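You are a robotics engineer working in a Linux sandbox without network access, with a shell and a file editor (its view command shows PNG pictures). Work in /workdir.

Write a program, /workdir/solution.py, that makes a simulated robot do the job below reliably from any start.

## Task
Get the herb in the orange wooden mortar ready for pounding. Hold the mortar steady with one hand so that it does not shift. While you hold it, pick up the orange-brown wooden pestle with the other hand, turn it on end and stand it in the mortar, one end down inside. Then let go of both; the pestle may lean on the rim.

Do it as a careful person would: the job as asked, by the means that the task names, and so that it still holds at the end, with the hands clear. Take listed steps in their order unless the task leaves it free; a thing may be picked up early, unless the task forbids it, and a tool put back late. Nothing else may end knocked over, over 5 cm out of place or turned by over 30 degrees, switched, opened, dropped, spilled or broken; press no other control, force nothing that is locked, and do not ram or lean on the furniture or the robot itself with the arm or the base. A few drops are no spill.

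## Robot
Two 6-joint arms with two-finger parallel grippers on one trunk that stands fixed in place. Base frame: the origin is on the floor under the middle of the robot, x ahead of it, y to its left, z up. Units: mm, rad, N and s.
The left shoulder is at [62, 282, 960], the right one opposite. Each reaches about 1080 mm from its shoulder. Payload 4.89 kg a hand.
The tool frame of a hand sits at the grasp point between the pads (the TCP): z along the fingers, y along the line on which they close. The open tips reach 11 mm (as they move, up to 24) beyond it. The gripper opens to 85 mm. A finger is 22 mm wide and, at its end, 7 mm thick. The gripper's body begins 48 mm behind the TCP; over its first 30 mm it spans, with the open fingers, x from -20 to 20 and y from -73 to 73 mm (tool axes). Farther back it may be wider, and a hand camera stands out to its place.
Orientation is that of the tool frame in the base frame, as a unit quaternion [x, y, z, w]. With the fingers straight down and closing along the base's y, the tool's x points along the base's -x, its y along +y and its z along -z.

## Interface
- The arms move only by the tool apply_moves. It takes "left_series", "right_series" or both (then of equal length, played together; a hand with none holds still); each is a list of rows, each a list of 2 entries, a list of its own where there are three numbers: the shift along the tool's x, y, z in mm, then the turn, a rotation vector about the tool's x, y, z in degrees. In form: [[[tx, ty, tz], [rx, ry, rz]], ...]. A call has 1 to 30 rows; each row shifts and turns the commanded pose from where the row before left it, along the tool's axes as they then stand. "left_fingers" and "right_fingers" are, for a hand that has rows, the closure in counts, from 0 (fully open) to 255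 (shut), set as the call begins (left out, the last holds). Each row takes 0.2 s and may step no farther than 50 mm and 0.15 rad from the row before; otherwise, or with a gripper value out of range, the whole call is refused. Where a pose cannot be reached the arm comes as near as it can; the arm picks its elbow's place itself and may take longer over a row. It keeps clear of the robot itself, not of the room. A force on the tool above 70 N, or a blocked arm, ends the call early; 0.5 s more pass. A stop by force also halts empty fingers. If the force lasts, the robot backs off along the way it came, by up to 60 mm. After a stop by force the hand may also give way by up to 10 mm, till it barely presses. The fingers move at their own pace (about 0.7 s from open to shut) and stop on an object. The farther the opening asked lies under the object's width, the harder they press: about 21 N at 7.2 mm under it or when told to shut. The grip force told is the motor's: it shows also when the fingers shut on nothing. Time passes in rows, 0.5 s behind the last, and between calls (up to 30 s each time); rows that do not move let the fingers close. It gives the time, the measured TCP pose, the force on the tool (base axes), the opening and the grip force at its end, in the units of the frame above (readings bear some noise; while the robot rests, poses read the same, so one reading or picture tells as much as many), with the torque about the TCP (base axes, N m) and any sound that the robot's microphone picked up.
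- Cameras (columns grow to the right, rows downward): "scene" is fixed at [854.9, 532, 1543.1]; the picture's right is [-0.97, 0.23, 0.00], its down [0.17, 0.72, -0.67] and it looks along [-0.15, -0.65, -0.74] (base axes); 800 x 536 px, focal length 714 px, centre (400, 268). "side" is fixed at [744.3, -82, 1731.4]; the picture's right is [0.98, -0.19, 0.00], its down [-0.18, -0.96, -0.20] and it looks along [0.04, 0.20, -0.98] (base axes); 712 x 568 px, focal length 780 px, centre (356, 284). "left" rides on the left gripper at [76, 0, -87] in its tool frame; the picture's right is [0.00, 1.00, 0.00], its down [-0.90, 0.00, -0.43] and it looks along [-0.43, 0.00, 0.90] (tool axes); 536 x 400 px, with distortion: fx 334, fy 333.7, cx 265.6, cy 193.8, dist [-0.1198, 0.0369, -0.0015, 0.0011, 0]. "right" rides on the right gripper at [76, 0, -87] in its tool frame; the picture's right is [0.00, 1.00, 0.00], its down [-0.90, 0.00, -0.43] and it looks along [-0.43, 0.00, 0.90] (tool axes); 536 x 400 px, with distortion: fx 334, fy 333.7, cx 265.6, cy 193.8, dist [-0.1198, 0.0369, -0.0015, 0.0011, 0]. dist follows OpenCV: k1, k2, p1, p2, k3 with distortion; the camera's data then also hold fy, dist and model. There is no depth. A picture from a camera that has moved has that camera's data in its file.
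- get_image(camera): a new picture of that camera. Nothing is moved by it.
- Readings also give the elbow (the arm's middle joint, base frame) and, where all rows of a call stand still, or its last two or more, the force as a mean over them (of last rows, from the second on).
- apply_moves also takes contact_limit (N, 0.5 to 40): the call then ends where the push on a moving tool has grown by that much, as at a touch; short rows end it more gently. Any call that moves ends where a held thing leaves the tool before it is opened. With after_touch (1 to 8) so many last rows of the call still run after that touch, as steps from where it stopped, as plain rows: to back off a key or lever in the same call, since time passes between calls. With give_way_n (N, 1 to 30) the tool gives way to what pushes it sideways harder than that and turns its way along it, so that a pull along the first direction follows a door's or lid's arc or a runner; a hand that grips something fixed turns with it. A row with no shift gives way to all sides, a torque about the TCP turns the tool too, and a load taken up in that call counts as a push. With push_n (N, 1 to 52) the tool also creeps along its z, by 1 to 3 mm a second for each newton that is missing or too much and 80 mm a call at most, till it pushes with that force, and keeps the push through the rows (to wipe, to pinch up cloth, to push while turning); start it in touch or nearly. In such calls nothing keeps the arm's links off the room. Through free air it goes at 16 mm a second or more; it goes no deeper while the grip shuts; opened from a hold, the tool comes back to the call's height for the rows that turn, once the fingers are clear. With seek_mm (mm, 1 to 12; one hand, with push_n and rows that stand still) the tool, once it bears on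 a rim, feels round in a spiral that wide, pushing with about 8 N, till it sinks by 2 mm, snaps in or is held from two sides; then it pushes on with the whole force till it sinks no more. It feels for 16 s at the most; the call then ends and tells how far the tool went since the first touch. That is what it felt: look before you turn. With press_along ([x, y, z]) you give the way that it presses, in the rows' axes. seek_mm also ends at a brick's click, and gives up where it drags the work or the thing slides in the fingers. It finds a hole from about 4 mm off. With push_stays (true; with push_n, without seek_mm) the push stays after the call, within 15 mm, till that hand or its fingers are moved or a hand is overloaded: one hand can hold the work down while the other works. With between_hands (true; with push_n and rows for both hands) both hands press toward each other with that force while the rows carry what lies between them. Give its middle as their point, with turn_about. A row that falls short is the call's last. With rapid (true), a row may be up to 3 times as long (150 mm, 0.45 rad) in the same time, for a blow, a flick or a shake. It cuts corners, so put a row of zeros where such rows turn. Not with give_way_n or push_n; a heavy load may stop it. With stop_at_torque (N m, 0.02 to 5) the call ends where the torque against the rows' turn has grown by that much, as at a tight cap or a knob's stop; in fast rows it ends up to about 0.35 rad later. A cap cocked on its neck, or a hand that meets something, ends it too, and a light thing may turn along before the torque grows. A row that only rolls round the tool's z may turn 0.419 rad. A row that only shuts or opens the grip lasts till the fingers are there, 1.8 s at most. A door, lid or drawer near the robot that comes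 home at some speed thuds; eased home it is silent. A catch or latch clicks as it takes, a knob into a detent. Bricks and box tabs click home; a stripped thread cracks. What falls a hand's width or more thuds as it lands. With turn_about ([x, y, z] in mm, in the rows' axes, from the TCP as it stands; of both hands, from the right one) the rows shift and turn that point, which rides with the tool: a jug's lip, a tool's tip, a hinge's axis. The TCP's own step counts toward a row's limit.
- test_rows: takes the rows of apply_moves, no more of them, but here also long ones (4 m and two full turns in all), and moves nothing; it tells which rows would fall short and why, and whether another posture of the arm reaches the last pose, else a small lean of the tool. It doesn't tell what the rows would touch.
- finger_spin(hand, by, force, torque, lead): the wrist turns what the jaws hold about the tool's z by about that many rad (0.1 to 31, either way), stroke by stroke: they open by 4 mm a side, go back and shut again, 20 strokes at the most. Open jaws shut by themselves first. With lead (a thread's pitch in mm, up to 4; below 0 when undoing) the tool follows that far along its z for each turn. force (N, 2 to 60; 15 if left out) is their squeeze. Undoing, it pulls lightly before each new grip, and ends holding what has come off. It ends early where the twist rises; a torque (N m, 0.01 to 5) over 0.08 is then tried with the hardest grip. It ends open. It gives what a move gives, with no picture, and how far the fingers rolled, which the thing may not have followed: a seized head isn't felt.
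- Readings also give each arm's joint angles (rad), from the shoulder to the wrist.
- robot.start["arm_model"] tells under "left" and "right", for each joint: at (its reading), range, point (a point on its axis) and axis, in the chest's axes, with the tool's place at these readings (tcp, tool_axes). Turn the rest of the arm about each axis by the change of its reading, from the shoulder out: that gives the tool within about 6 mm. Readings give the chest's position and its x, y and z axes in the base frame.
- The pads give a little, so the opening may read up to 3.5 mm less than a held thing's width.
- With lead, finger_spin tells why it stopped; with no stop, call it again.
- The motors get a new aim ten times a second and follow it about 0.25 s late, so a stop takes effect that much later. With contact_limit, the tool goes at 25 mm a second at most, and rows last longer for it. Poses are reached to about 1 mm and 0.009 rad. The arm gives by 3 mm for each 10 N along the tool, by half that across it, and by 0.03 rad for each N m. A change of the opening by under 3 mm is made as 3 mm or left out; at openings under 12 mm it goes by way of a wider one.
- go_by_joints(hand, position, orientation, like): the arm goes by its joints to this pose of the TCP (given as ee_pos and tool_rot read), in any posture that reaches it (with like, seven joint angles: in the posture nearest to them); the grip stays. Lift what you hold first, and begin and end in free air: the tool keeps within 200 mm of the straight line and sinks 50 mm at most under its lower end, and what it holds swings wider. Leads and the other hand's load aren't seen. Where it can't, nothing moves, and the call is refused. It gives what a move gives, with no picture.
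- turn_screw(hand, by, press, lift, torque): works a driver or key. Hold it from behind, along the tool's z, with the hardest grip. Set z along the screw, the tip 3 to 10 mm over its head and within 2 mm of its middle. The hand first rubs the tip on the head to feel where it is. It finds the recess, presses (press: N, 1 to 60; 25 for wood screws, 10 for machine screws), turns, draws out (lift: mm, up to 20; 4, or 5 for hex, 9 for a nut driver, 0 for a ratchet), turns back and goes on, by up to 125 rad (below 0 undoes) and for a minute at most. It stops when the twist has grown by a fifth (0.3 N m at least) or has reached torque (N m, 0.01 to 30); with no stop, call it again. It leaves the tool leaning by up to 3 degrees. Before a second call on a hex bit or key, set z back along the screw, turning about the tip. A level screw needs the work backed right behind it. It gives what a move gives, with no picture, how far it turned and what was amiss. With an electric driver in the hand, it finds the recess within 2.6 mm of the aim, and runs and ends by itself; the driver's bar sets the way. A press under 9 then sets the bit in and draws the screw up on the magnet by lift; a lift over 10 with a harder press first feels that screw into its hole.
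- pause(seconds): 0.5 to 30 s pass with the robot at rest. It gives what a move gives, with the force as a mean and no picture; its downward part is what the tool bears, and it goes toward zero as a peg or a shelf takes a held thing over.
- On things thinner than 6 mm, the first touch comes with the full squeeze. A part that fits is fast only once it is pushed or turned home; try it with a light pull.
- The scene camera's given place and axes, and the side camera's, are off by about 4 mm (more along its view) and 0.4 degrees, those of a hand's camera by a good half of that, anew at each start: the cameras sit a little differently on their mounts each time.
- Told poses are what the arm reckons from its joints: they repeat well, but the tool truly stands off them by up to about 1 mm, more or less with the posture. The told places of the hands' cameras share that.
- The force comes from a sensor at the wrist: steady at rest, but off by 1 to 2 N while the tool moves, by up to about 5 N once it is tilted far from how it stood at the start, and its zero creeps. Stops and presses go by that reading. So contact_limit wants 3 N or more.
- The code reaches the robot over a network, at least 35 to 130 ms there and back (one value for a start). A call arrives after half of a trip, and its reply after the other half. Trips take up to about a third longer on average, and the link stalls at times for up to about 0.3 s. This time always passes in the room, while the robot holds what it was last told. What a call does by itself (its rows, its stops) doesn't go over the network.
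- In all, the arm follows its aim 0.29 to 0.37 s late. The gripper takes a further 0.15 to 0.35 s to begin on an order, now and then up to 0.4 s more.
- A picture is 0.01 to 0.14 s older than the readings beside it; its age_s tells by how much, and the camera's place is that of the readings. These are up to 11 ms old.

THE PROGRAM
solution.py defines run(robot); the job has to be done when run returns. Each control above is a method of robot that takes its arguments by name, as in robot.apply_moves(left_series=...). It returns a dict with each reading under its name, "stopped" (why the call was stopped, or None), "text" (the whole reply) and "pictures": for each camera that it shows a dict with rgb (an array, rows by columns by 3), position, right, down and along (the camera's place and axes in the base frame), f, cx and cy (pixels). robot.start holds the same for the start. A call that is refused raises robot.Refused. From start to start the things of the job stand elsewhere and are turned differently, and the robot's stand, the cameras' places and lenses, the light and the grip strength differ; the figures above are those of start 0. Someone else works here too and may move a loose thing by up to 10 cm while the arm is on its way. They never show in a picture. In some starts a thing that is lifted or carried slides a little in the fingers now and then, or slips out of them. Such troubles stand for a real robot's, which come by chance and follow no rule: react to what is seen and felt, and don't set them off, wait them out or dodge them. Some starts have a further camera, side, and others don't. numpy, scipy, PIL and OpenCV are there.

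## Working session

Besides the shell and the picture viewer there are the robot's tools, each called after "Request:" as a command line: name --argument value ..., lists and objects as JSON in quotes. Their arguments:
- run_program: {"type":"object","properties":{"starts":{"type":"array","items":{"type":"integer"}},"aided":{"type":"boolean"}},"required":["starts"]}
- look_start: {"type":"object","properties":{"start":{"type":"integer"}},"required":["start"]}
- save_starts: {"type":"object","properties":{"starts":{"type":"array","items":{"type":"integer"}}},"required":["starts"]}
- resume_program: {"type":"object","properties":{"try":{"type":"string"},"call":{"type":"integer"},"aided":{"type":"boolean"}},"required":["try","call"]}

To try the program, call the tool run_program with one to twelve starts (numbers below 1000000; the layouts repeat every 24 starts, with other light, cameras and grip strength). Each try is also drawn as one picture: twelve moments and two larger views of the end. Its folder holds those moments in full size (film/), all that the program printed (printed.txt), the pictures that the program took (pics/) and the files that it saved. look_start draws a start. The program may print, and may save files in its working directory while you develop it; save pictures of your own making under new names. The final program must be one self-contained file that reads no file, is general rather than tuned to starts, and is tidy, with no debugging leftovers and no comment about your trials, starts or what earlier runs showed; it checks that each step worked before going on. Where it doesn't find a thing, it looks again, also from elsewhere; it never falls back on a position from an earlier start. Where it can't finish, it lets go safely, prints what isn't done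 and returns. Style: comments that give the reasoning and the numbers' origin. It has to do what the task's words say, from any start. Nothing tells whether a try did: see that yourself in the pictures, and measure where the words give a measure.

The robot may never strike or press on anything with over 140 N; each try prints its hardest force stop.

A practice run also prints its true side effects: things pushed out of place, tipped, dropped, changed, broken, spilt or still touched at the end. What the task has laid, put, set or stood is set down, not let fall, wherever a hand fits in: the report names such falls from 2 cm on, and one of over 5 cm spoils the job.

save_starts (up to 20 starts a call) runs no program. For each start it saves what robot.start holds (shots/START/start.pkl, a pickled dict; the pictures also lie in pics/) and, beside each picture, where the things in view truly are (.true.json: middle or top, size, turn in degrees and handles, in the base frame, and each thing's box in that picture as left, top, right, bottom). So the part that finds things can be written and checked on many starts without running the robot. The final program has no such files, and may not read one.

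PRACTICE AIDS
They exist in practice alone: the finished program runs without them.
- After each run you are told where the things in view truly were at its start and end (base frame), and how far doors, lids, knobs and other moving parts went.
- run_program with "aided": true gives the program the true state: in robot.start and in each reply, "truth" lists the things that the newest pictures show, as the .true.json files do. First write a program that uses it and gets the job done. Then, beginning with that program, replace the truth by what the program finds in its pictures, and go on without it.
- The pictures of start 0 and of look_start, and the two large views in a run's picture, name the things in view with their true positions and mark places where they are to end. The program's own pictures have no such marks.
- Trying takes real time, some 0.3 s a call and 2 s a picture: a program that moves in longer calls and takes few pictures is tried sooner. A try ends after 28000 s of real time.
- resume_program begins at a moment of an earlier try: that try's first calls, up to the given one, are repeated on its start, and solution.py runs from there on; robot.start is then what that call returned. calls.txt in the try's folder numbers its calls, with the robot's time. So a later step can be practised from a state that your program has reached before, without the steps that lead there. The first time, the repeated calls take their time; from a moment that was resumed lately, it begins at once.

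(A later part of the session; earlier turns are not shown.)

```bash
cd /workdir; cat src/e_job.py
```

```text
# ---------------------------------------------------------------- acting

ATTEMPTS = 12


class Setback(Exception):
    """A step did not work, but it can be tried again."""


class Unfinished(Exception):
    """There is no way to go on."""


class Hand:
    """One arm and its gripper. Both hands share the latest readings."""

    def __init__(self, robot, readings, name):
        self.robot, self.readings, self.name = robot, readings, name
        self.arm = Arm(robot.start, name)
        self.camera_evidence = -0.5 * norm(CAMERA_ERRORS / CAMERA_SPREAD) ** 2

    @property
    def pose(self):
        return Pose(np.array(self.readings[f"{self.name}_ee_pos"], float),
                    Rotation.from_quat(self.readings[f"{self.name}_tool_rot"]).as_matrix())

    @property
    def opening(self):
        return self.readings[f"{self.name}_opening"]

    @property
    def empty(self):
        return not (self.grips(ON_WALL) or self.grips(ON_PESTLE))

    def grips(self, width):
        return abs(self.opening - width) < 6 and self.readings[f"{self.name}_grip_force"] > 5

    def balls(self):
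        return self.arm.balls(*self.pose, self.opening)

    def calibrate(self, view):
        """Correct this hand's camera by where the empty pads have shown in its pictures so far."""
        if self.empty:
            self.camera_evidence += pad_evidence(view, self.pose, self.opening)
        view.eye += softmax(self.camera_evidence) @ CAMERA_ERRORS @ view.axes

    def follow(self, p, axes, opening=None, touch=None):
        """Run through the poses, of which the first is the present one. False if stopped."""
        back = np.swapaxes(axes[:-1], 1, 2)
        turns = Rotation.from_matrix(back @ axes[1:]).as_rotvec(degrees=True)
        rows = np.stack([rotate(back, np.diff(p, axis=0)), turns], 1).tolist()
        options = {} if touch is None else {"contact_limit": touch}
        if opening is not None:
            options[f"{self.name}_fingers"] = round(255 * (1 - opening / 85))
        for first in range(0, len(rows), 30):
            options[f"{self.name}_series"] = rows[first:first + 30]
            self.readings.update(self.robot.apply_moves(**options))
            if self.readings["stopped"]:
                return False
        return True

    def glide(self, goal, step=35, **options):
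        """Go straight to the pose, by at most step mm and 7 degrees a row. False if stopped."""
        here = self.pose
        turn = (angle_between(here.axes[:, 2], goal.axes[:, 2])
                + abs(self.arm.roll(*goal) - self.arm.roll(*here)))
        steps = max(norm(goal.p - here.p) / step, turn / 7, 1)
        return self.follow(*self.arm.between(here, goal, int(np.ceil(steps))), **options)

    def move(self, goal, **options):
        """Glide where nothing should be in the way, and make sure of having arrived."""
        for _ in range(2):
            if not self.glide(goal, **options):
                raise Setback(f"the {self.name} hand was {self.readings['stopped']}")
            if norm(self.pose.p - goal.p) < 3:
                return
        raise Setback(f"the {self.name} hand fell short")

    def ease(self, goal):
        """Move slowly among things; a touch is a setback."""
        self.move(goal, step=5, touch=6)

    def feel(self, goal):
        """Creep toward the pose; True on a touch. The stop comes 0.3 s, or 2 mm, late."""
        return not self.glide(goal, step=1.3, touch=4)

    def travel(self, goal, height, opening=None):
        """Go up to the height, across, and down to the goal or as near as the arm reaches."""
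        def over(pose):
            return self.arm.within_reach(raised(pose, max(height - pose.p[2], 0)))

        self.move(over(self.pose))
        self.move(over(goal), opening=opening)
        if goal.p[2] < height:
            self.ease(self.arm.within_reach(goal))

    def set_fingers(self, opening):
        self.glide(self.pose, opening=opening)

    def back_off(self):
        """Leave along the fingers: the hand and wrist have just been there, so it is free."""
        self.glide(self.arm.within_reach(backed(self.pose, 70)), step=15)

    def withdraw(self, height):
        """Get out from among the things, and up to the height."""
        if self.pose.p[2] < height - 5:
            self.back_off()
            self.glide(self.arm.within_reach(raised(self.pose, max(height - self.pose.p[2], 0))))


class Job:
    """What is known of the things, and the steps that are done with them."""

    def __init__(self, robot):
        self.robot = robot
        self.readings = dict(robot.start)
        self.hands = {name: Hand(robot, self.readings, name) for name in HANDS}
        self.fixed_cameras = [name for name in robot.start["pictures"] if name not in HANDS]
        self.table = USUAL_TABLE
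        self.mouth = self.pestle = None  # where they were last seen on the table
        self.holder = self.picker = self.grasp = self.held = None

    @property
    def free_height(self):
        """A height for travelling: twice that of the mortar, so over things of its kind."""
        return self.table + 230

    # ------------------------------------------------------------ looking

    def view(self, camera, picture=None):
        picture = picture or self.robot.get_image(camera=camera)["pictures"][camera]
        arms = [hand.balls() for hand in self.hands.values()]
        view = View(picture, Balls(*map(np.concatenate, zip(*arms))), self.mouth)
        if camera in HANDS:
            self.hands[camera].calibrate(view)
        return view

    def see_mortar(self, view):
        found = find_mortar(view, self.table, self.mouth)
        if found:
            self.mouth = found.centre
            self.table = found.centre[2] - MORTAR_HEIGHT
        return bool(found)

    def see_pestle(self, view):
        found = find_lying_pestle(view, self.table, self.pestle)
        if found:
            self.pestle = found
        return bool(found)

    def views(self):
        """One new view after another: the fixed cameras, then the empty hands from above."""
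        yield from map(self.view, self.fixed_cameras)
        for ahead, aside in ((650, 280), (780, 150), (780, 400), (450, 280)):
            for hand, other in itertools.permutations(self.hands.values()):
                # From here the camera looks down ahead over a patch some 600 mm across.
                place = np.array([ahead, -aside * hand.arm.inward, self.free_height + 70])
                lookout = Pose(place, frame(swing(-UP, level(0), 5), -level(0)))
                if hand.empty and gap(hand.arm.balls(*lookout, 85), other.balls()) > 40:
                    hand.travel(lookout, self.free_height, opening=85)
                    yield self.view(hand.name)
        yield from map(self.view, self.fixed_cameras)  # the arms now stand elsewhere

    def search(self, see, what, at_hand=()):
        if not any(map(see, itertools.chain(at_hand, self.views()))):
            raise Unfinished(f"the {what} is not to be seen")

    def survey(self):
        pictures = self.robot.start["pictures"]
        first = [self.view(camera, pictures[camera]) for camera in (*self.fixed_cameras, *HANDS)]
        self.search(self.see_mortar, "mortar", first)
        for view in first:
            view.mouth = self.mouth
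        self.search(self.see_pestle, "pestle", first)

    def look_at_mortar(self, tolerance):
        """Correct the mortar's place with the holder's camera; it may have been moved."""
        before = self.mouth
        if not self.see_mortar(self.view(self.holder.name)):
            self.holder.withdraw(self.free_height)
            self.search(self.see_mortar, "mortar")
        elif norm(self.mouth - before) < tolerance:
            return
        raise Setback("the mortar is not where it was")

    def look_at_pestle(self, tolerance):
        """Likewise for the lying pestle, with the picker's camera."""
        before = self.pestle
        if not self.see_pestle(self.view(self.picker.name)):
            self.picker.withdraw(self.free_height)
            self.search(self.see_pestle, "pestle")
        elif (norm(self.pestle.centre - before.centre) < tolerance
              and angle_between(self.pestle.axis, before.axis) < 15):
            return
        raise Setback("the pestle is not where it was")

    def look_at_grip(self):
        """Follow a slide in the fingers. True if there was none."""
        if not self.picker.grips(ON_PESTLE):
            raise Setback("the pestle has left the fingers")
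        pose, held = self.picker.pose, self.held
        middle = pose.p + pose.axes @ (held.foot + FOOT * held.up)
        found = fit_held_pestle(self.view(self.picker.name), middle,
                                -self.grasp.end * pose.axes @ held.up, pose.axes[:, 1])
        seen = as_held(pose, found, self.grasp) if found else held
        # The fit places the foot to about 5 mm, so a smaller difference tells nothing.
        if norm(seen.foot - held.foot) < 6:
            return True
        print(f"The pestle's end is seen {norm(seen.foot - held.foot):.0f} mm off; the hand allows for it.")
        self.held = seen
        return False

    def pestle_stands(self, hand):
        """Whether this hand's camera, or else a fixed one, shows the pestle in the mortar."""
        return any(find_standing_pestle(self.view(c)) for c in (hand.name, *self.fixed_cameras))

    # ------------------------------------------------------------ the steps

    def hold_mortar(self):
        arms = {name: hand.arm for name, hand in self.hands.items()}
        margin, (holder, picker, heading, tilt) = plan_hold(arms, self.pestle, self.mouth)
        if margin <= 0:
            raise Unfinished("the two hands cannot get at mortar and pestle together")
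        self.holder, self.picker = self.hands[holder], self.hands[picker]
        hand, ahead = self.holder, level(heading)

        def pinch():
            return pinch_pose(hand.arm, self.mouth, heading, tilt)

        # The first look is from 250 mm, steeply; the second from just above the pinch.
        lookout = Pose(self.mouth + 130 * UP - 70 * ahead, frame(swing(-UP, ahead, 20), -UP))
        hand.travel(lookout, self.free_height, opening=85)
        self.look_at_mortar(tolerance=40)
        hand.move(Pose(pinch().p + 65 * UP - 30 * ahead, pinch().axes), opening=AROUND_WALL)
        self.look_at_mortar(tolerance=8)
        hand.move(raised(pinch(), 45))
        hand.ease(pinch())
        hand.set_fingers(0)
        if not hand.grips(ON_WALL):
            hand.set_fingers(AROUND_WALL)
            raise Setback("the fingers did not close on the mortar's wall")

    def pick_pestle(self):
        hand = self.picker
        margin, self.grasp = plan_grasp(hand.arm, self.pestle, self.mouth, self.holder.balls())
        if margin <= 0:
            raise Unfinished("the pestle lies where the free hand cannot take it")

        def over_grasp(rise):
            return raised(grasp_pose(self.pestle, self.grasp), rise)

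        hand.travel(over_grasp(120), self.free_height, opening=AROUND_PESTLE)
        self.look_at_pestle(tolerance=30)
        hand.ease(over_grasp(45))
        self.look_at_pestle(tolerance=8)
        # The tips have so little to spare that the table's height is felt, not seen.
        hand.ease(over_grasp(6))
        if hand.feel(over_grasp(-14)):
            tips = hand.pose.p[2] - np.abs(hand.pose.axes[2]) @ [11, 0, tip_reach(hand.opening)]
            if tips > self.table + 8:
                raise Setback("a finger met something beside the pestle")
            self.pestle.centre[2] = tips + PESTLE_RADIUS
        hand.move(over_grasp(0))
        hand.set_fingers(0)
        if not hand.grips(ON_PESTLE):
            hand.set_fingers(AROUND_PESTLE)
            raise Setback("the fingers did not close on the pestle")
        self.held = as_held(hand.pose, self.pestle, self.grasp)
        hand.move(raised(hand.pose, 50), step=15)

    def lay_pestle_down(self):
        """If the pestle is in the hand, set it down where it lay, but 65 mm clear of the mortar."""
        hand = self.picker
        if not (hand and hand.grips(ON_PESTLE)):
            return
        lying = pestle_balls(self.pestle.centre, self.pestle.axis)
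        away = min(across(lying.centres - self.mouth, UP), key=norm)
        shift = max(65 - gap_to_mortar(lying, self.mouth), 0) * unit(away)
        self.pestle = self.pestle._replace(centre=self.pestle.centre + shift)
        goal, height = grasp_pose(self.pestle, self.grasp), self.free_height + 50
        hand.travel(Pose(np.append(goal.p[:2], height), hand.pose.axes), height)
        hand.travel(raised(goal, 40), height)
        hand.feel(raised(goal, -8))
        hand.set_fingers(AROUND_PESTLE - 10)
        hand.glide(raised(hand.pose, 60), step=15)

    def entry(self):
        """A plan for standing the pestle up as it is held now, and the pose above the mouth."""
        margin, plan = plan_standing(self.picker.arm, self.held, self.mouth, self.holder.balls())
        if margin <= 0:
            self.lay_pestle_down()
            raise Setback("there is no room to stand the pestle up from this grip")
        return plan, standing_pose(self.held, self.mouth, *plan, rise=ENTRY_RISE)

    def turn_on_end(self):
        """Turn 200 mm beside the mortar, so that the swinging end clears the holding hand."""
        hand, above = self.picker, self.entry()[1]
        beside = self.mouth + 200 * level(heading_of(self.mouth) - 90 * hand.arm.inward)
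        spot = np.append(beside[:2], above.p[2])
        hand.travel(Pose(spot, hand.pose.axes), spot[2])
        hand.move(hand.arm.within_reach(Pose(spot, above.axes)))
        self.look_at_grip()

    def lower_pestle(self):
        """Bring the pestle to rest on the mortar's floor and rim. If that fails, lift it out."""
        hand = self.picker
        for _ in range(3):
            plan, above = self.entry()
            hand.move(above, step=25)
            if self.look_at_grip():
                break

        def standing(rise, lean=ENTRY_LEAN):
            return standing_pose(self.held, self.mouth, *plan, rise, lean)

        # The floor is felt for from 20 mm above it. A touch far from it was not the floor.
        touched = not hand.glide(standing(20), step=5, touch=5) or hand.feel(standing(-18))
        floor = hand.pose.p[2] - standing(0).p[2]
        if touched and abs(floor) < 17 and hand.grips(ON_PESTLE):
            # Even a fall of a few mm onto the rim can kick the foot away. So just above the
            # floor the pestle is leant over, moved out until the rim is felt, and set down.
            path = [standing(floor + 1.5, lean) for lean in np.linspace(ENTRY_LEAN, RESTING_LEAN, 12)]
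            path += [Pose(path[-1].p + out * level(plan[1]), path[-1].axes) for out in range(1, 18)]
            hand.follow(*map(np.array, zip(hand.pose, *path)), touch=4)
            if hand.feel(raised(hand.pose, -10)) and hand.grips(ON_PESTLE):
                return True
        if not hand.grips(ON_PESTLE):
            raise Setback("the pestle has left the fingers")
        hand.glide(above, step=10)
        return False

    def stand_pestle(self):
        if not any(self.lower_pestle() for _ in range(2)):
            # Something is not where it is thought to be, so both things are taken anew.
            self.lay_pestle_down()
            self.let_go()
            raise Setback("the pestle does not come to rest in the mortar")
        for opening in (ON_PESTLE + 3.5, AROUND_PESTLE):
            self.picker.set_fingers(opening)
        self.picker.back_off()

    def do(self):
        """Work through the steps. After a setback, go on from how things then are."""
        self.survey()
        for _ in range(ATTEMPTS):
            try:
                if not (self.holder and self.holder.grips(ON_WALL)):
                    self.lay_pestle_down()
                    self.hold_mortar()
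                if not self.picker.grips(ON_PESTLE):
                    self.pick_pestle()
                self.turn_on_end()
                self.stand_pestle()
            except Setback as setback:
                print(f"Setback: {setback}.")
                for hand in self.hands.values():
                    if hand.empty:
                        hand.withdraw(self.free_height)
            if self.held and self.picker.empty:
                self.held = None
                if self.pestle_stands(self.picker):
                    return
        raise Unfinished("there were too many setbacks")

    def let_go(self):
        """Let go of the mortar and take both hands well away."""
        if self.holder and self.holder.grips(ON_WALL):
            self.holder.set_fingers(AROUND_WALL)
        for hand in filter(None, (self.picker, self.holder)):
            hand.withdraw(self.free_height)
            hand.back_off()


def run(robot):
    job = Job(robot)
    try:
        job.do()
        job.let_go()
    except (Unfinished, Setback, robot.Refused) as trouble:
        print(f"Not done: the pestle has not been stood in the mortar, because {trouble}.")
        for step in (job.lay_pestle_down, job.let_go):
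            try:
                step()
            except (Setback, robot.Refused) as further:
                print(f"Not done either: {step.__name__.replace('_', ' ')}, because {further}.")
        return
    if job.pestle_stands(job.holder):
        print("Done: the pestle stands in the mortar and both hands are clear.")
    else:
        print("Not sure: the pestle stood in the mortar, but the last look does not show it there.")
```

```bash
cd /workdir; ls runs | tail -12; ls runs/015_start58; cat runs/015_start58/out.txt | head -80; cat dev/cases.py dev/harness.py dev/trace.py
```

```text
014_start63
014_start64
014_start65
014_start66
014_start67
015_start57
015_start58
015_start60
015_start61
015_start62
015_start63
015_start65
calls.txt
film
film.png
log.pkl
out.txt
pics
printed.txt
solution.py
>> CASE pestle -130 10 175
     find_mortar [[893.6, -129.53, 866.85], [0.0, 0.0, 1.0], 1.0, 1.0, 0.25]
     find_lying_pestle [[910.03, 68.59, 771.24], [0.95, 0.29, 0.05], 1.0, 0.93, 0.13]
1 travel/move left 1 t 1.5 [513.8, 224.3, 1066.7] F [0.1, -0.1, 0.1] [-0.4, 0.4, -0.1] o 85.1 85.1  []
2 travel/move left 24 t 7.0 [901.2, 72.2, 985.1] F [-0.3, 0.1, 0.6] [0.2, 0.4, -0.1] o 54.5 85.1  []
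3 ease/move left 17 t 11.2 [910.3, 67.9, 902.5] F [-0.1, 0.1, 0.7] [-0.1, 0.3, -0.3] o 54.5 85.1  []
4 get_image {'camera': 'left'} [('wooden mortar', [896.0, -124.0, 805.0], -90.0, 0), ('wooden pestle', [913.0, 77.0, 766.0], 16.0, 9)]
     find_lying_pestle [[912.02, 77.26, 766.99], [0.96, 0.28, 0.04], 1.0, 1.0, 0.25]
5 ease/move left 17 t 15.7 [911.7, 76.9, 823.2] F [-0.2, 0.5, 0.6] [-0.1, 0.6, -0.3] o 54.5 85.1  []
6 get_image {'camera': 'left'} [('wooden mortar', [896.0, -124.0, 805.0], -90.0, 0), ('wooden pestle', [913.0, 77.0, 766.0], 16.0, 9)]
     find_lying_pestle [[912.1, 77.06, 766.82], [0.96, 0.28, 0.02], 0.98, 0.98, 0.32]
7 ease/move left 8 t 18.4 [912.3, 76.7, 784.2] F [-0.1, 0.1, 0.6] [0.0, 0.5, -0.4] o 54.5 85.1  []
8 pick_pestle/feel left 16 t 21.7 [912.3, 76.7, 771.7] F [-0.3, 0.1, 1.4] [0.0, 0.3, -0.2] o 54.5 85.1 stopped in row 14 (left hand): the force on the tool changed by as much as was asked; the  []
9 pick_pestle/move left 1 t 22.6 [911.6, 76.9, 777.4] F [-0.3, -0.2, 0.8] [-0.1, 0.5, -0.2] o 54.5 85.1  []
10 pick_pestle/set_fingers left 1 t 24.2 [911.7, 76.9, 777.7] F [-0.3, 0.1, 1.2] [0.0, 0.4, -0.1] o 32.7 85.1  []
     as_held [[78.14, 0.0, 26.21], [-0.98, -0.0, -0.19]]
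11 pick_pestle/move left 4 t 25.7 [911.6, 77.0, 827.5] F [-0.4, 0.4, -0.8] [0.1, 0.3, -0.3] o 32.7 85.1  []
12 _run/move left 29 t 32.2 [782.0, 87.6, 827.2] F [0.6, 0.1, -1.4] [0.0, 0.4, -0.4] o 32.7 85.1  []
13 _run/feel left 30 t 38.9 [783.2, 88.3, 790.4] F [0.5, 0.0, -0.9] [0.2, 0.4, -0.2] o 32.7 85.1  []
14 _run/feel left 13 t 41.7 [783.6, 87.8, 780.5] F [0.0, 0.0, 0.5] [0.2, 0.2, -0.2] o 32.7 85.1 stopped in row 11 (left hand): the force on the tool changed by as much as was asked; the  []
15 _run/set_fingers left 1 t 43.0 [783.6, 87.8, 780.5] F [0.5, -0.1, -0.1] [0.0, 0.4, -0.4] o 41.9 85.1  []
16 run/_run left 10 t 45.8 [783.3, 88.3, 880.7] F [0.3, 0.1, -0.1] [0.4, 0.2, -0.2] o 41.9 85.1  []
17 travel/move left 3 t 47.1 [783.2, 88.9, 980.1] F [0.5, 0.3, -0.5] [0.1, 1.0, -0.1] o 41.9 85.1  []
18 travel/move left 9 t 49.6 [514.4, 223.9, 1067.2] F [0.5, -0.1, 0.5] [-0.5, 0.4, 0.5] o 85.1 85.1  []
19 get_image {'camera': 'scene'} [('wooden mortar', [896.0, -124.0, 805.0], -90.0, 0), ('wooden pestle', [779.0, 87.0, 766.0], -169.0, 9)]
     find_mortar [[893.6, -129.53, 866.85], [0.0, 0.0, 1.0], 1.0, 1.0, 0.25]
     find_lying_pestle [[910.03, 68.59, 771.24], [0.95, 0.29, 0.05], 1.0, 0.93, 0.13]
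20 travel/move right 1 t 51.2 [611.4, -383.1, 1035.2] F [0.4, 0.0, 0.1] [-0.5, -0.1, 0.5] o 85.1 85.1  []
21 travel/move right 9 t 53.7 [832.7, -163.4, 996.7] F [0.6, 0.3, 0.3] [-0.4, -0.5, 0.7] o 85.1 85.1  []
22 get_image {'camera': 'right'} [('wooden mortar', [896.0, -124.0, 805.0], -90.0, 0), ('wooden pestle', [779.0, 87.0, 766.0], -169.0, 9)]
     find_mortar [[894.56, -125.13, 861.19], [0.0, -0.0, 1.0], 1.0, 1.0, 0.3]
23 hold_mortar/move right 5 t 55.7 [891.3, -186.6, 926.0] F [0.5, -0.2, 0.3] [0.6, 1.5, 1.9] o 85.1 36.0  []
24 get_image {'camera': 'right'} [('wooden mortar', [896.0, -124.0, 805.0], -90.0, 0), ('wooden pestle', [779.0, 87.0, 766.0], -169.0, 9)]
     find_mortar [[894.09, -125.31, 859.62], [-0.0, 0.0, 1.0], 0.99, 0.99, 0.55]
25 hold_mortar/move right 2 t 57.0 [916.4, -172.5, 904.9] F [0.5, 0.1, 0.6] [0.7, 0.5, 1.0] o 85.1 36.0  []
26 ease/move right 10 t 59.8 [917.6, -171.9, 859.5] F [0.3, 0.2, 0.4] [0.7, 1.6, 0.4] o 85.1 36.0  []
27 hold_mortar/set_fingers right 1 t 61.1 [917.6, -171.9, 859.6] F [0.3, 0.3, 0.4] [0.2, 1.1, 0.7] o 85.1 15.8  []
28 travel/move left 1 t 62.1 [514.5, 223.7, 1067.2] F [0.3, 0.1, 0.6] [0.7, 0.8, 0.7] o 85.1 15.8  []
29 travel/move left 29 t 68.6 [871.3, 56.5, 978.9] F [-0.6, 0.1, 0.4] [0.3, 1.1, 1.0] o 54.5 15.8  []
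30 ease/move left 16 t 72.5 [871.3, 56.6, 901.4] F [-0.6, 0.6, 0.7] [0.0, 0.3, 0.9] o 54.5 15.8  []
31 get_image {'camera': 'left'} [('wooden mortar', [896.0, -124.0, 805.0], -90.0, 0), ('wooden pestle', [779.0, 87.0, 766.0], -169.0, 9)]
     find_lying_pestle None
32 withdraw/back_off left 5 t 74.5 [828.4, 43.3, 954.6] F [-1.3, 0.5, 0.6] [0.2, 0.6, 0.9] o 54.5 15.8  []
33 look_at_pestle/withdraw left 1 t 75.5 [828.5, 43.6, 978.9] F [-1.1, 0.2, 0.2] [-0.1, 0.5, 0.7] o 54.5 15.8  []
34 get_image {'camera': 'scene'} [('wooden mortar', [896.0, -124.0, 805.0], -90.0, 0), ('wooden pestle', [779.0, 87.0, 766.0], -169.0, 9)]
     find_lying_pestle [[777.02, 76.09, 764.77], [-0.98, -0.19, 0.0], 1.0, 1.0, 0.45]
>> Setback: the pestle is not where it was.
35 travel/move left 1 t 76.8 [828.6, 43.6, 979.1] F [-1.0, 0.2, 0.1] [0.3, 0.7, 1.0] o 54.5 15.8  []
36 travel/move left 30 t 83.6 [783.4, 95.4, 978.3] F [0.6, -0.1, -0.2] [0.2, 0.8, 0.7] o 54.5 15.8  []
37 travel/move left 3 t 84.9 [778.6, 100.2, 978.6] F [0.6, -0.5, -0.5] [0.3, 1.5, 1.3] o 54.5 15.8  []
38 ease/move left 18 t 89.2 [802.2, 90.6, 895.5] F [0.7, -0.3, -0.5] [0.1, 0.5, 1.1] o 54.5 15.8  []
39 get_image {'camera': 'left'} [('wooden mortar', [896.0, -124.0, 806.0], -90.0, 0), ('wooden pestle', [779.0, 87.0, 766.0], -169.0, 9)]
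     find_lying_pestle [[783.0, 88.4, 766.64], [-0.98, -0.2, 0.09], 0.98, 0.98, 0.39]
40 ease/move left 16 t 93.5 [823.1, 95.8, 823.4] F [0.4, 0.2, -0.2] [0.0, 0.4, 1.6] o 54.5 15.8  []
41 get_image {'camera': 'left'} [('wooden mortar', [896.0, -124.0, 805.0], -90.0, 0), ('wooden pestle', [779.0, 87.0, 766.0], -169.0, 9)]
     find_lying_pestle [[782.81, 88.2, 767.17], [-0.98, -0.2, 0.06], 0.96, 0.85, 0.52]
42 ease/move left 8 t 96.2 [822.1, 96.0, 784.2] F [0.6, -0.2, -0.4] [0.0, 0.6, 0.8] o 54.5 15.8  []
43 pick_pestle/feel left 16 t 99.4 [821.9, 95.6, 772.5] F [0.4, 0.2, 0.6] [0.5, 0.7, 0.7] o 54.5 15.8 stopped in row 13 (left hand): the force on the tool changed by as much as was asked; the  []
44 pick_pestle/move left 1 t 100.3 [821.7, 96.9, 777.6] F [0.5, 0.2, -0.7] [0.1, 0.9, 0.7] o 54.5 15.8  []
45 pick_pestle/set_fingers left 1 t 102.5 [821.7, 96.8, 777.6] F [0.7, 0.2, -0.5] [0.2, 1.0, 0.8] o 32.3 15.8  []
     as_held [[111.85, -0.0, 46.96], [-0.96, 0.0, -0.28]]
46 pick_pestle/move left 4 t 104.0 [821.7, 96.7, 827.8] F [0.9, -0.3, -1.6] [0.1, 0.8, 0.6] o 32.3 15.8  []
47 travel/move left 7 t 106.2 [765.3, 121.3, 1029.3] F [1.1, 0.1, -1.8] [0.4, 0.8, 0.7] o 32.3 15.8  []
48 travel/move left 1 t 107.1 [766.8, 134.7, 1030.0] F [0.5, -0.2, -2.1] [0.3, 1.0, 0.8] o 32.3 15.8  []
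>> Not done: the pestle has not been stood in the mortar, because row 14 steps farther than a row can; nothing moved.
49 travel/move left 1 t 108.1 [766.9, 134.7, 1030.1] F [0.5, -0.3, -1.9] [0.1, 0.9, 0.9] o 32.3 15.8  []
50 travel/move left 1 t 109.2 [765.5, 121.0, 1029.0] F [0.7, -0.1, -0.7] [0.5, 0.6, 0.5] o 0.0 15.8 stopped in row 1 (left hand): the held thing left the tool; the commanded pose is now the  []
>> Not done either: lay pestle down, because the left hand was stopped in row 1 (left hand): the held thing left the tool; the commanded pose is now the measured one.
51 let_go/set_fingers right 1 t 110.5 [917.6, -172.0, 859.7] F [0.9, -0.2, -0.5] [0.2, 1.2, 0.5] o 0.0 37.0  []
52 let_go/back_off left 5 t 112.2 [740.7, 145.0, 1094.8] F [0.6, -0.6, -0.7] [0.0, 1.2, 0.5] o 0.0 37.0  []
53 withdraw/back_off right 5 t 113.9 [873.7, -198.9, 906.6] F [0.7, -0.4, -1.0] [0.3, 1.0, 0.4] o 0.0 37.0  []
54 let_go/withdraw right 3 t 115.2 [873.1, -198.4, 978.6] F [0.9, -0.5, -0.6] [0.5, 1.4, 0.4] o 0.0 37.0  []
55 let_go/back_off right 5 t 116.9 [829.1, -225.5, 1025.7] F [0.7, -0.3, -0.6] [0.4, 1.3, 0.6] o 0.0 37.0  []
CASES = {57: ('pestle', -100, 40, 90), 58: ('pestle', -130, 10, 175), 65: ('pestle', -60, 70, -30), 60: ('drop_turn', 0, 0, 0),
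         61: ('drop_over', 0, 0, 0), 62: ('drop_mid', 5, 0, 0), 63: ('wrong_mouth', 5, 30, 0)}


# ---- development: the robot first displaces a thing, then the job runs from the stale start pictures
_job_run = _run
def _run(robot):
    import os
    what, dx, dy, turn = CASES[int(os.getcwd().split('start')[-1])]
    print('CASE', what, dx, dy, turn)
    if what in ('drop_turn', 'drop_over', 'drop_mid', 'wrong_mouth'):
        done = []
        def drop(job):
            done.append(1); job.picker.set_fingers(45); job.picker.set_fingers(0); raise Setback('dropped by harness')
        look, entry = Job.look_at_grip, Job.entry
        n = [0]
        def patched(self):
            n[0] += 1
            if not done and (what, n[0]) in (('drop_turn', 1), ('drop_over', 2)): drop(self)
            if not done and what == 'wrong_mouth': done.append(1); self.mouth = self.mouth + [dx, dy, 0]
            return look(self)
        Job.look_at_grip = patched
        if what == 'drop_mid':
            mv = Hand.move
            def move(self, goal, **k):
                import traceback
                if not done and traceback.extract_stack()[-2].name == 'turn_on_end':
                    p, a = self.arm.between(self.pose, goal, 10); mv(self, Pose(p[dx], a[dx]))
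                    done.append(1); self.set_fingers(45); self.set_fingers(0); raise Setback('dropped by harness')
                return mv(self, goal, **k)
            Hand.move = move
        return _job_run(robot)
    job = Job(robot); job.survey()
    home = {h: job.hands[h].pose for h in HANDS}
    if what == 'mortar':
        job.hold_mortar(); h = job.holder
        h.move(raised(h.pose, 6), step=3); h.move(Pose(h.pose.p + [dx, dy, 0], h.pose.axes), step=10); h.feel(raised(h.pose, -10))
        h.set_fingers(36); h.glide(raised(h.pose, 50), step=10)
    else:
        h = job.picker = job.hands['left']; job.holder = job.hands['right']
        pg = globals()['plan_grasp']; globals()['plan_grasp'] = lambda *a: (1, Grasp(0, 1 if turn >= -10 else -1, 1, 20 if abs(turn) < 50 else 12))
        job.pick_pestle(); globals()['plan_grasp'] = pg
        Rz = Rotation.from_euler('z', turn, degrees=True).as_matrix()
        h.move(Pose(h.pose.p + [dx, dy, 0], Rz @ h.pose.axes), step=10); h.feel(raised(h.pose, -55))
        h.set_fingers(42); h.glide(raised(h.pose, 100), step=10)
    h.travel(home[h.name], 980, opening=85)
    robot.get_image(camera='scene')
    latest = dict(job.readings); init = Job.__init__
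    def patched(self, robot):
        init(self, robot)
        sv = self.survey
        def survey(): sv(); self.readings.update(latest)
        self.survey = survey
    Job.__init__ = patched
    _job_run(robot)


# ---- development recorder (not part of the final program)
_run = run
def run(robot):
    import pickle, time, traceback, builtins
    np.set_printoptions(precision=1, suppress=True, linewidth=220)
    log, out = [robot.start], open('out.txt', 'w')
    def say(*a): builtins.print(*a, file=out, flush=True)
    def both(*a): builtins.print(*a); say('>>', *a)
    globals()['print'] = both
    class Rec:
        start, Refused = robot.start, robot.Refused
        def __getattr__(self, k):
            def call(**kw):
                rel = k == 'apply_moves' and 'truth' in robot.start and kw.get('left_fingers', kw.get('right_fingers')) == 147 and traceback.extract_stack()[-5].name == 'stand_pestle'
                if rel: Rec().get_image(camera='scene')
                r = getattr(robot, k)(**kw); log.append(r)
                if k == 'apply_moves':
                    h = 'left' if 'left_series' in kw else 'right'
                    say(len(log) - 1, traceback.extract_stack()[-5].name + '/' + traceback.extract_stack()[-4].name, h, len(kw[h + '_series']), 't', r['time_s'], r[h + '_ee_pos'], 'F', r['left_wrist_force'], r['right_wrist_force'], 'o', r['left_opening'], r['right_opening'], (r['stopped'] or '')[:90], [q for q in r if 'reach' in q])
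                else:
                    say(len(log) - 1, k, kw, [(x['name'], x['centre'], x['yaw'], x['tilt']) for x in r.get('truth', []) if 'wooden' in x['name']])
                return r
            return call
    for name in ('find_mortar', 'find_lying_pestle', 'fit_held_pestle', 'find_standing_pestle', 'as_held'):
        def wrap(f, name=name):
            def g(*a, **k):
                r = f(*a, **k)
                if name != 'as_held' or traceback.extract_stack()[-2].name != 'plans':
                    say('    ', name, r and [np.round(x, 2).tolist() for x in r])
                return r
            return g
        globals()[name] = wrap(globals()[name])
    try:
        _run(Rec())
    finally:
        pickle.dump(log, open('log.pkl', 'wb'))
```

View /workdir/runs/015_start60/film.png

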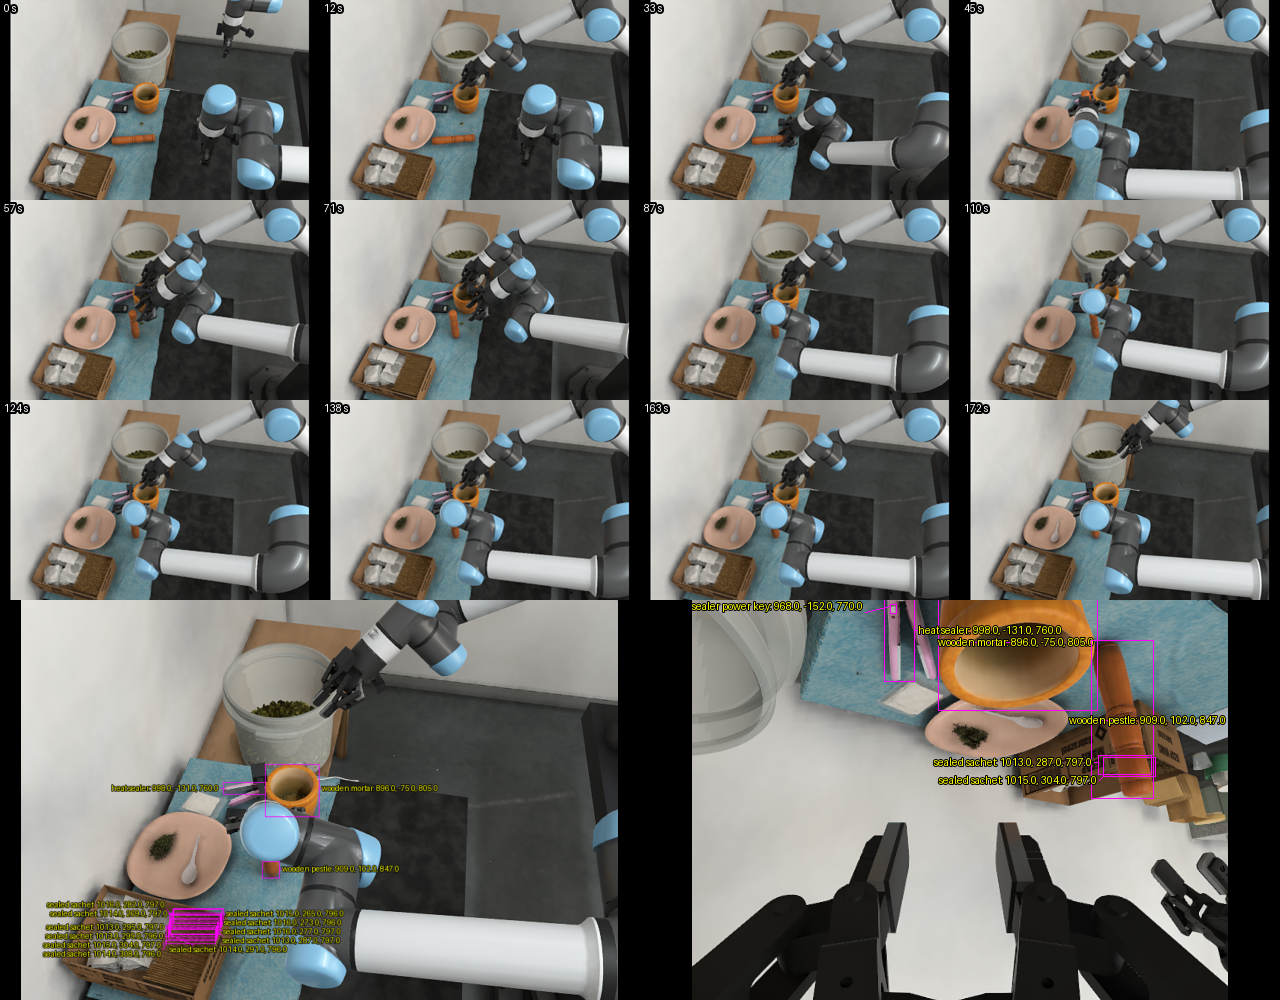

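```bash
cd /workdir; sed -n '20,60p' runs/015_start60/out.txt | cut -c1-200
```

```text
14 get_image {'camera': 'left'} [('wooden mortar', [896.0, -74.0, 805.0], -90.0, 0), ('wooden pestle', [913.0, 127.0, 766.0], 16.0, 9)]
     find_lying_pestle [[912.01, 127.59, 764.41], [0.96, 0.28, 0.0], 0.99, 0.93, 0.35]
15 ease/move left 8 t 30.2 [873.6, 116.3, 781.7] F [-2.5, 1.7, 2.0] [2.4, 2.0, 2.6] o 54.3 16.4  []
16 pick_pestle/feel left 16 t 33.1 [874.3, 116.3, 771.9] F [-2.3, 1.7, 3.3] [2.7, 1.9, 2.3] o 54.3 16.4 stopped in row 11 (left hand): the force on the tool changed by as much as was asked; the  []
17 pick_pestle/move left 1 t 34.0 [872.7, 116.1, 776.6] F [-2.4, 1.6, 1.5] [2.3, 2.0, 2.4] o 54.3 16.4  []
18 pick_pestle/set_fingers left 1 t 35.3 [873.5, 116.4, 776.8] F [-1.9, 1.1, 2.1] [2.5, 2.0, 2.4] o 32.4 16.4  []
     as_held [[86.74, -0.0, 85.86], [-0.77, 0.0, -0.64]]
19 pick_pestle/move left 4 t 36.9 [873.8, 116.9, 827.2] F [-2.2, 1.7, 0.2] [2.3, 2.1, 2.3] o 32.4 16.4  []
20 travel/move left 6 t 38.9 [873.3, 116.6, 1029.0] F [-2.2, 1.4, 0.4] [2.5, 1.9, 2.3] o 32.4 16.4  []
21 travel/move left 2 t 40.0 [913.2, 123.9, 1030.1] F [-2.9, 1.7, 0.7] [2.6, 2.0, 2.7] o 32.4 16.4  []
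22 turn_on_end/move left 23 t 45.3 [913.1, 123.6, 1030.6] F [0.2, 3.1, 1.6] [2.3, 1.8, 2.5] o 32.4 16.4  []
23 drop/set_fingers left 1 t 46.9 [913.4, 123.8, 1030.5] F [0.3, 3.1, 2.8] [2.6, 2.0, 2.3] o 44.9 16.4  []
24 drop/set_fingers left 1 t 48.4 [913.4, 123.7, 1030.4] F [0.3, 3.2, 2.9] [2.6, 2.3, 2.3] o 0.0 16.4  []
>> Setback: dropped by harness.
25 get_image {'camera': 'left'} [('wooden mortar', [896.0, -74.0, 805.0], -90.0, 0), ('wooden pestle', [909.0, 102.0, 847.0], -130.0, 90)]
     find_standing_pestle None
26 get_image {'camera': 'scene'} [('wooden mortar', [896.0, -74.0, 805.0], -90.0, 0), ('wooden pestle', [909.0, 102.0, 847.0], -130.0, 90)]
     find_standing_pestle None
27 get_image {'camera': 'side'} [('wooden mortar', [896.0, -74.0, 805.0], -90.0, 0), ('wooden pestle', [909.0, 102.0, 847.0], -130.0, 90)]
     find_standing_pestle None
28 travel/move left 1 t 51.5 [913.4, 123.7, 1030.4] F [0.4, 3.1, 2.7] [2.7, 2.3, 2.8] o 0.0 16.4  []
29 travel/move left 23 t 56.8 [873.9, 116.9, 976.6] F [-2.2, 1.7, 1.9] [2.2, 1.8, 2.2] o 53.6 16.4  []
30 ease/move left 16 t 59.0 [873.8, 116.0, 949.5] F [-1.7, 1.4, 2.6] [2.5, 2.1, 1.7] o 54.0 16.4 stopped in row 8 (left hand): the force on the tool changed by as much as was asked; the c []
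>> Setback: the left hand was stopped in row 8 (left hand): the force on the tool changed by as much as was asked; the commanded pose now lies on the row's line, as far along as the tool got.
31 withdraw/back_off left 5 t 60.7 [830.4, 104.3, 1002.3] F [-2.1, 1.5, 1.9] [3.2, 2.3, 1.7] o 53.6 16.4  []
32 do/withdraw left 1 t 61.6 [830.5, 104.4, 1002.5] F [-2.1, 1.6, 1.9] [3.0, 1.9, 2.1] o 53.6 16.4  []
33 travel/move left 1 t 62.7 [830.5, 104.4, 1002.4] F [-2.1, 1.6, 1.8] [2.9, 1.8, 2.1] o 53.6 16.4  []
34 travel/move left 2 t 63.8 [873.4, 116.3, 978.5] F [-2.8, 1.4, 2.0] [2.8, 1.4, 1.8] o 53.6 16.4  []
35 ease/move left 17 t 67.9 [873.5, 115.9, 895.9] F [-2.2, 1.3, 2.4] [3.0, 1.9, 1.7] o 53.6 16.4  []
36 get_image {'camera': 'left'} [('wooden mortar', [896.0, -74.0, 806.0], -90.0, 0), ('wooden pestle', [912.0, 104.0, 847.0], -144.0, 91)]
     find_lying_pestle None
37 withdraw/back_off left 5 t 70.1 [830.8, 104.3, 949.0] F [-2.2, 1.8, 1.8] [3.5, 2.5, 1.6] o 53.6 16.4  []
38 look_at_pestle/withdraw left 1 t 71.0 [830.4, 104.2, 976.8] F [-2.1, 1.5, 1.4] [2.9, 2.1, 1.6] o 53.6 16.4  []
39 get_image {'camera': 'scene'} [('wooden mortar', [896.0, -74.0, 806.0], -90.0, 0), ('wooden pestle', [909.0, 102.0, 847.0], -148.0, 90)]
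     find_lying_pestle [[937.29, 22.08, 763.78], [0.36, -0.93, -0.01], 0.78, 0.67, 0.72]
>> Setback: the pestle is not where it was.
40 travel/move left 1 t 72.4 [830.5, 104.3, 978.2] F [-1.9, 1.7, 1.2] [3.2, 2.1, 1.7] o 53.6 16.4  []
41 travel/move left 30 t 79.1 [889.5, 75.1, 977.1] F [-1.1, 1.8, 1.7] [3.1, 1.9, 1.7] o 53.6 16.4  []
42 travel/move left 17 t 83.2 [923.3, 58.5, 976.6] F [-0.5, 2.3, 2.0] [2.8, 2.3, 1.7] o 53.6 16.4  []
43 ease/move left 17 t 87.0 [923.2, 58.5, 913.3] F [-0.2, 2.1, 3.7] [3.4, 1.8, 1.5] o 53.6 16.4 stopped in row 16 (left hand): the force on the tool changed by as much as was asked; the  []
>> Setback: the left hand was stopped in row 16 (left hand): the force on the tool changed by as much as was asked; the commanded pose now lies on the row's line, as far along as the tool got.
```

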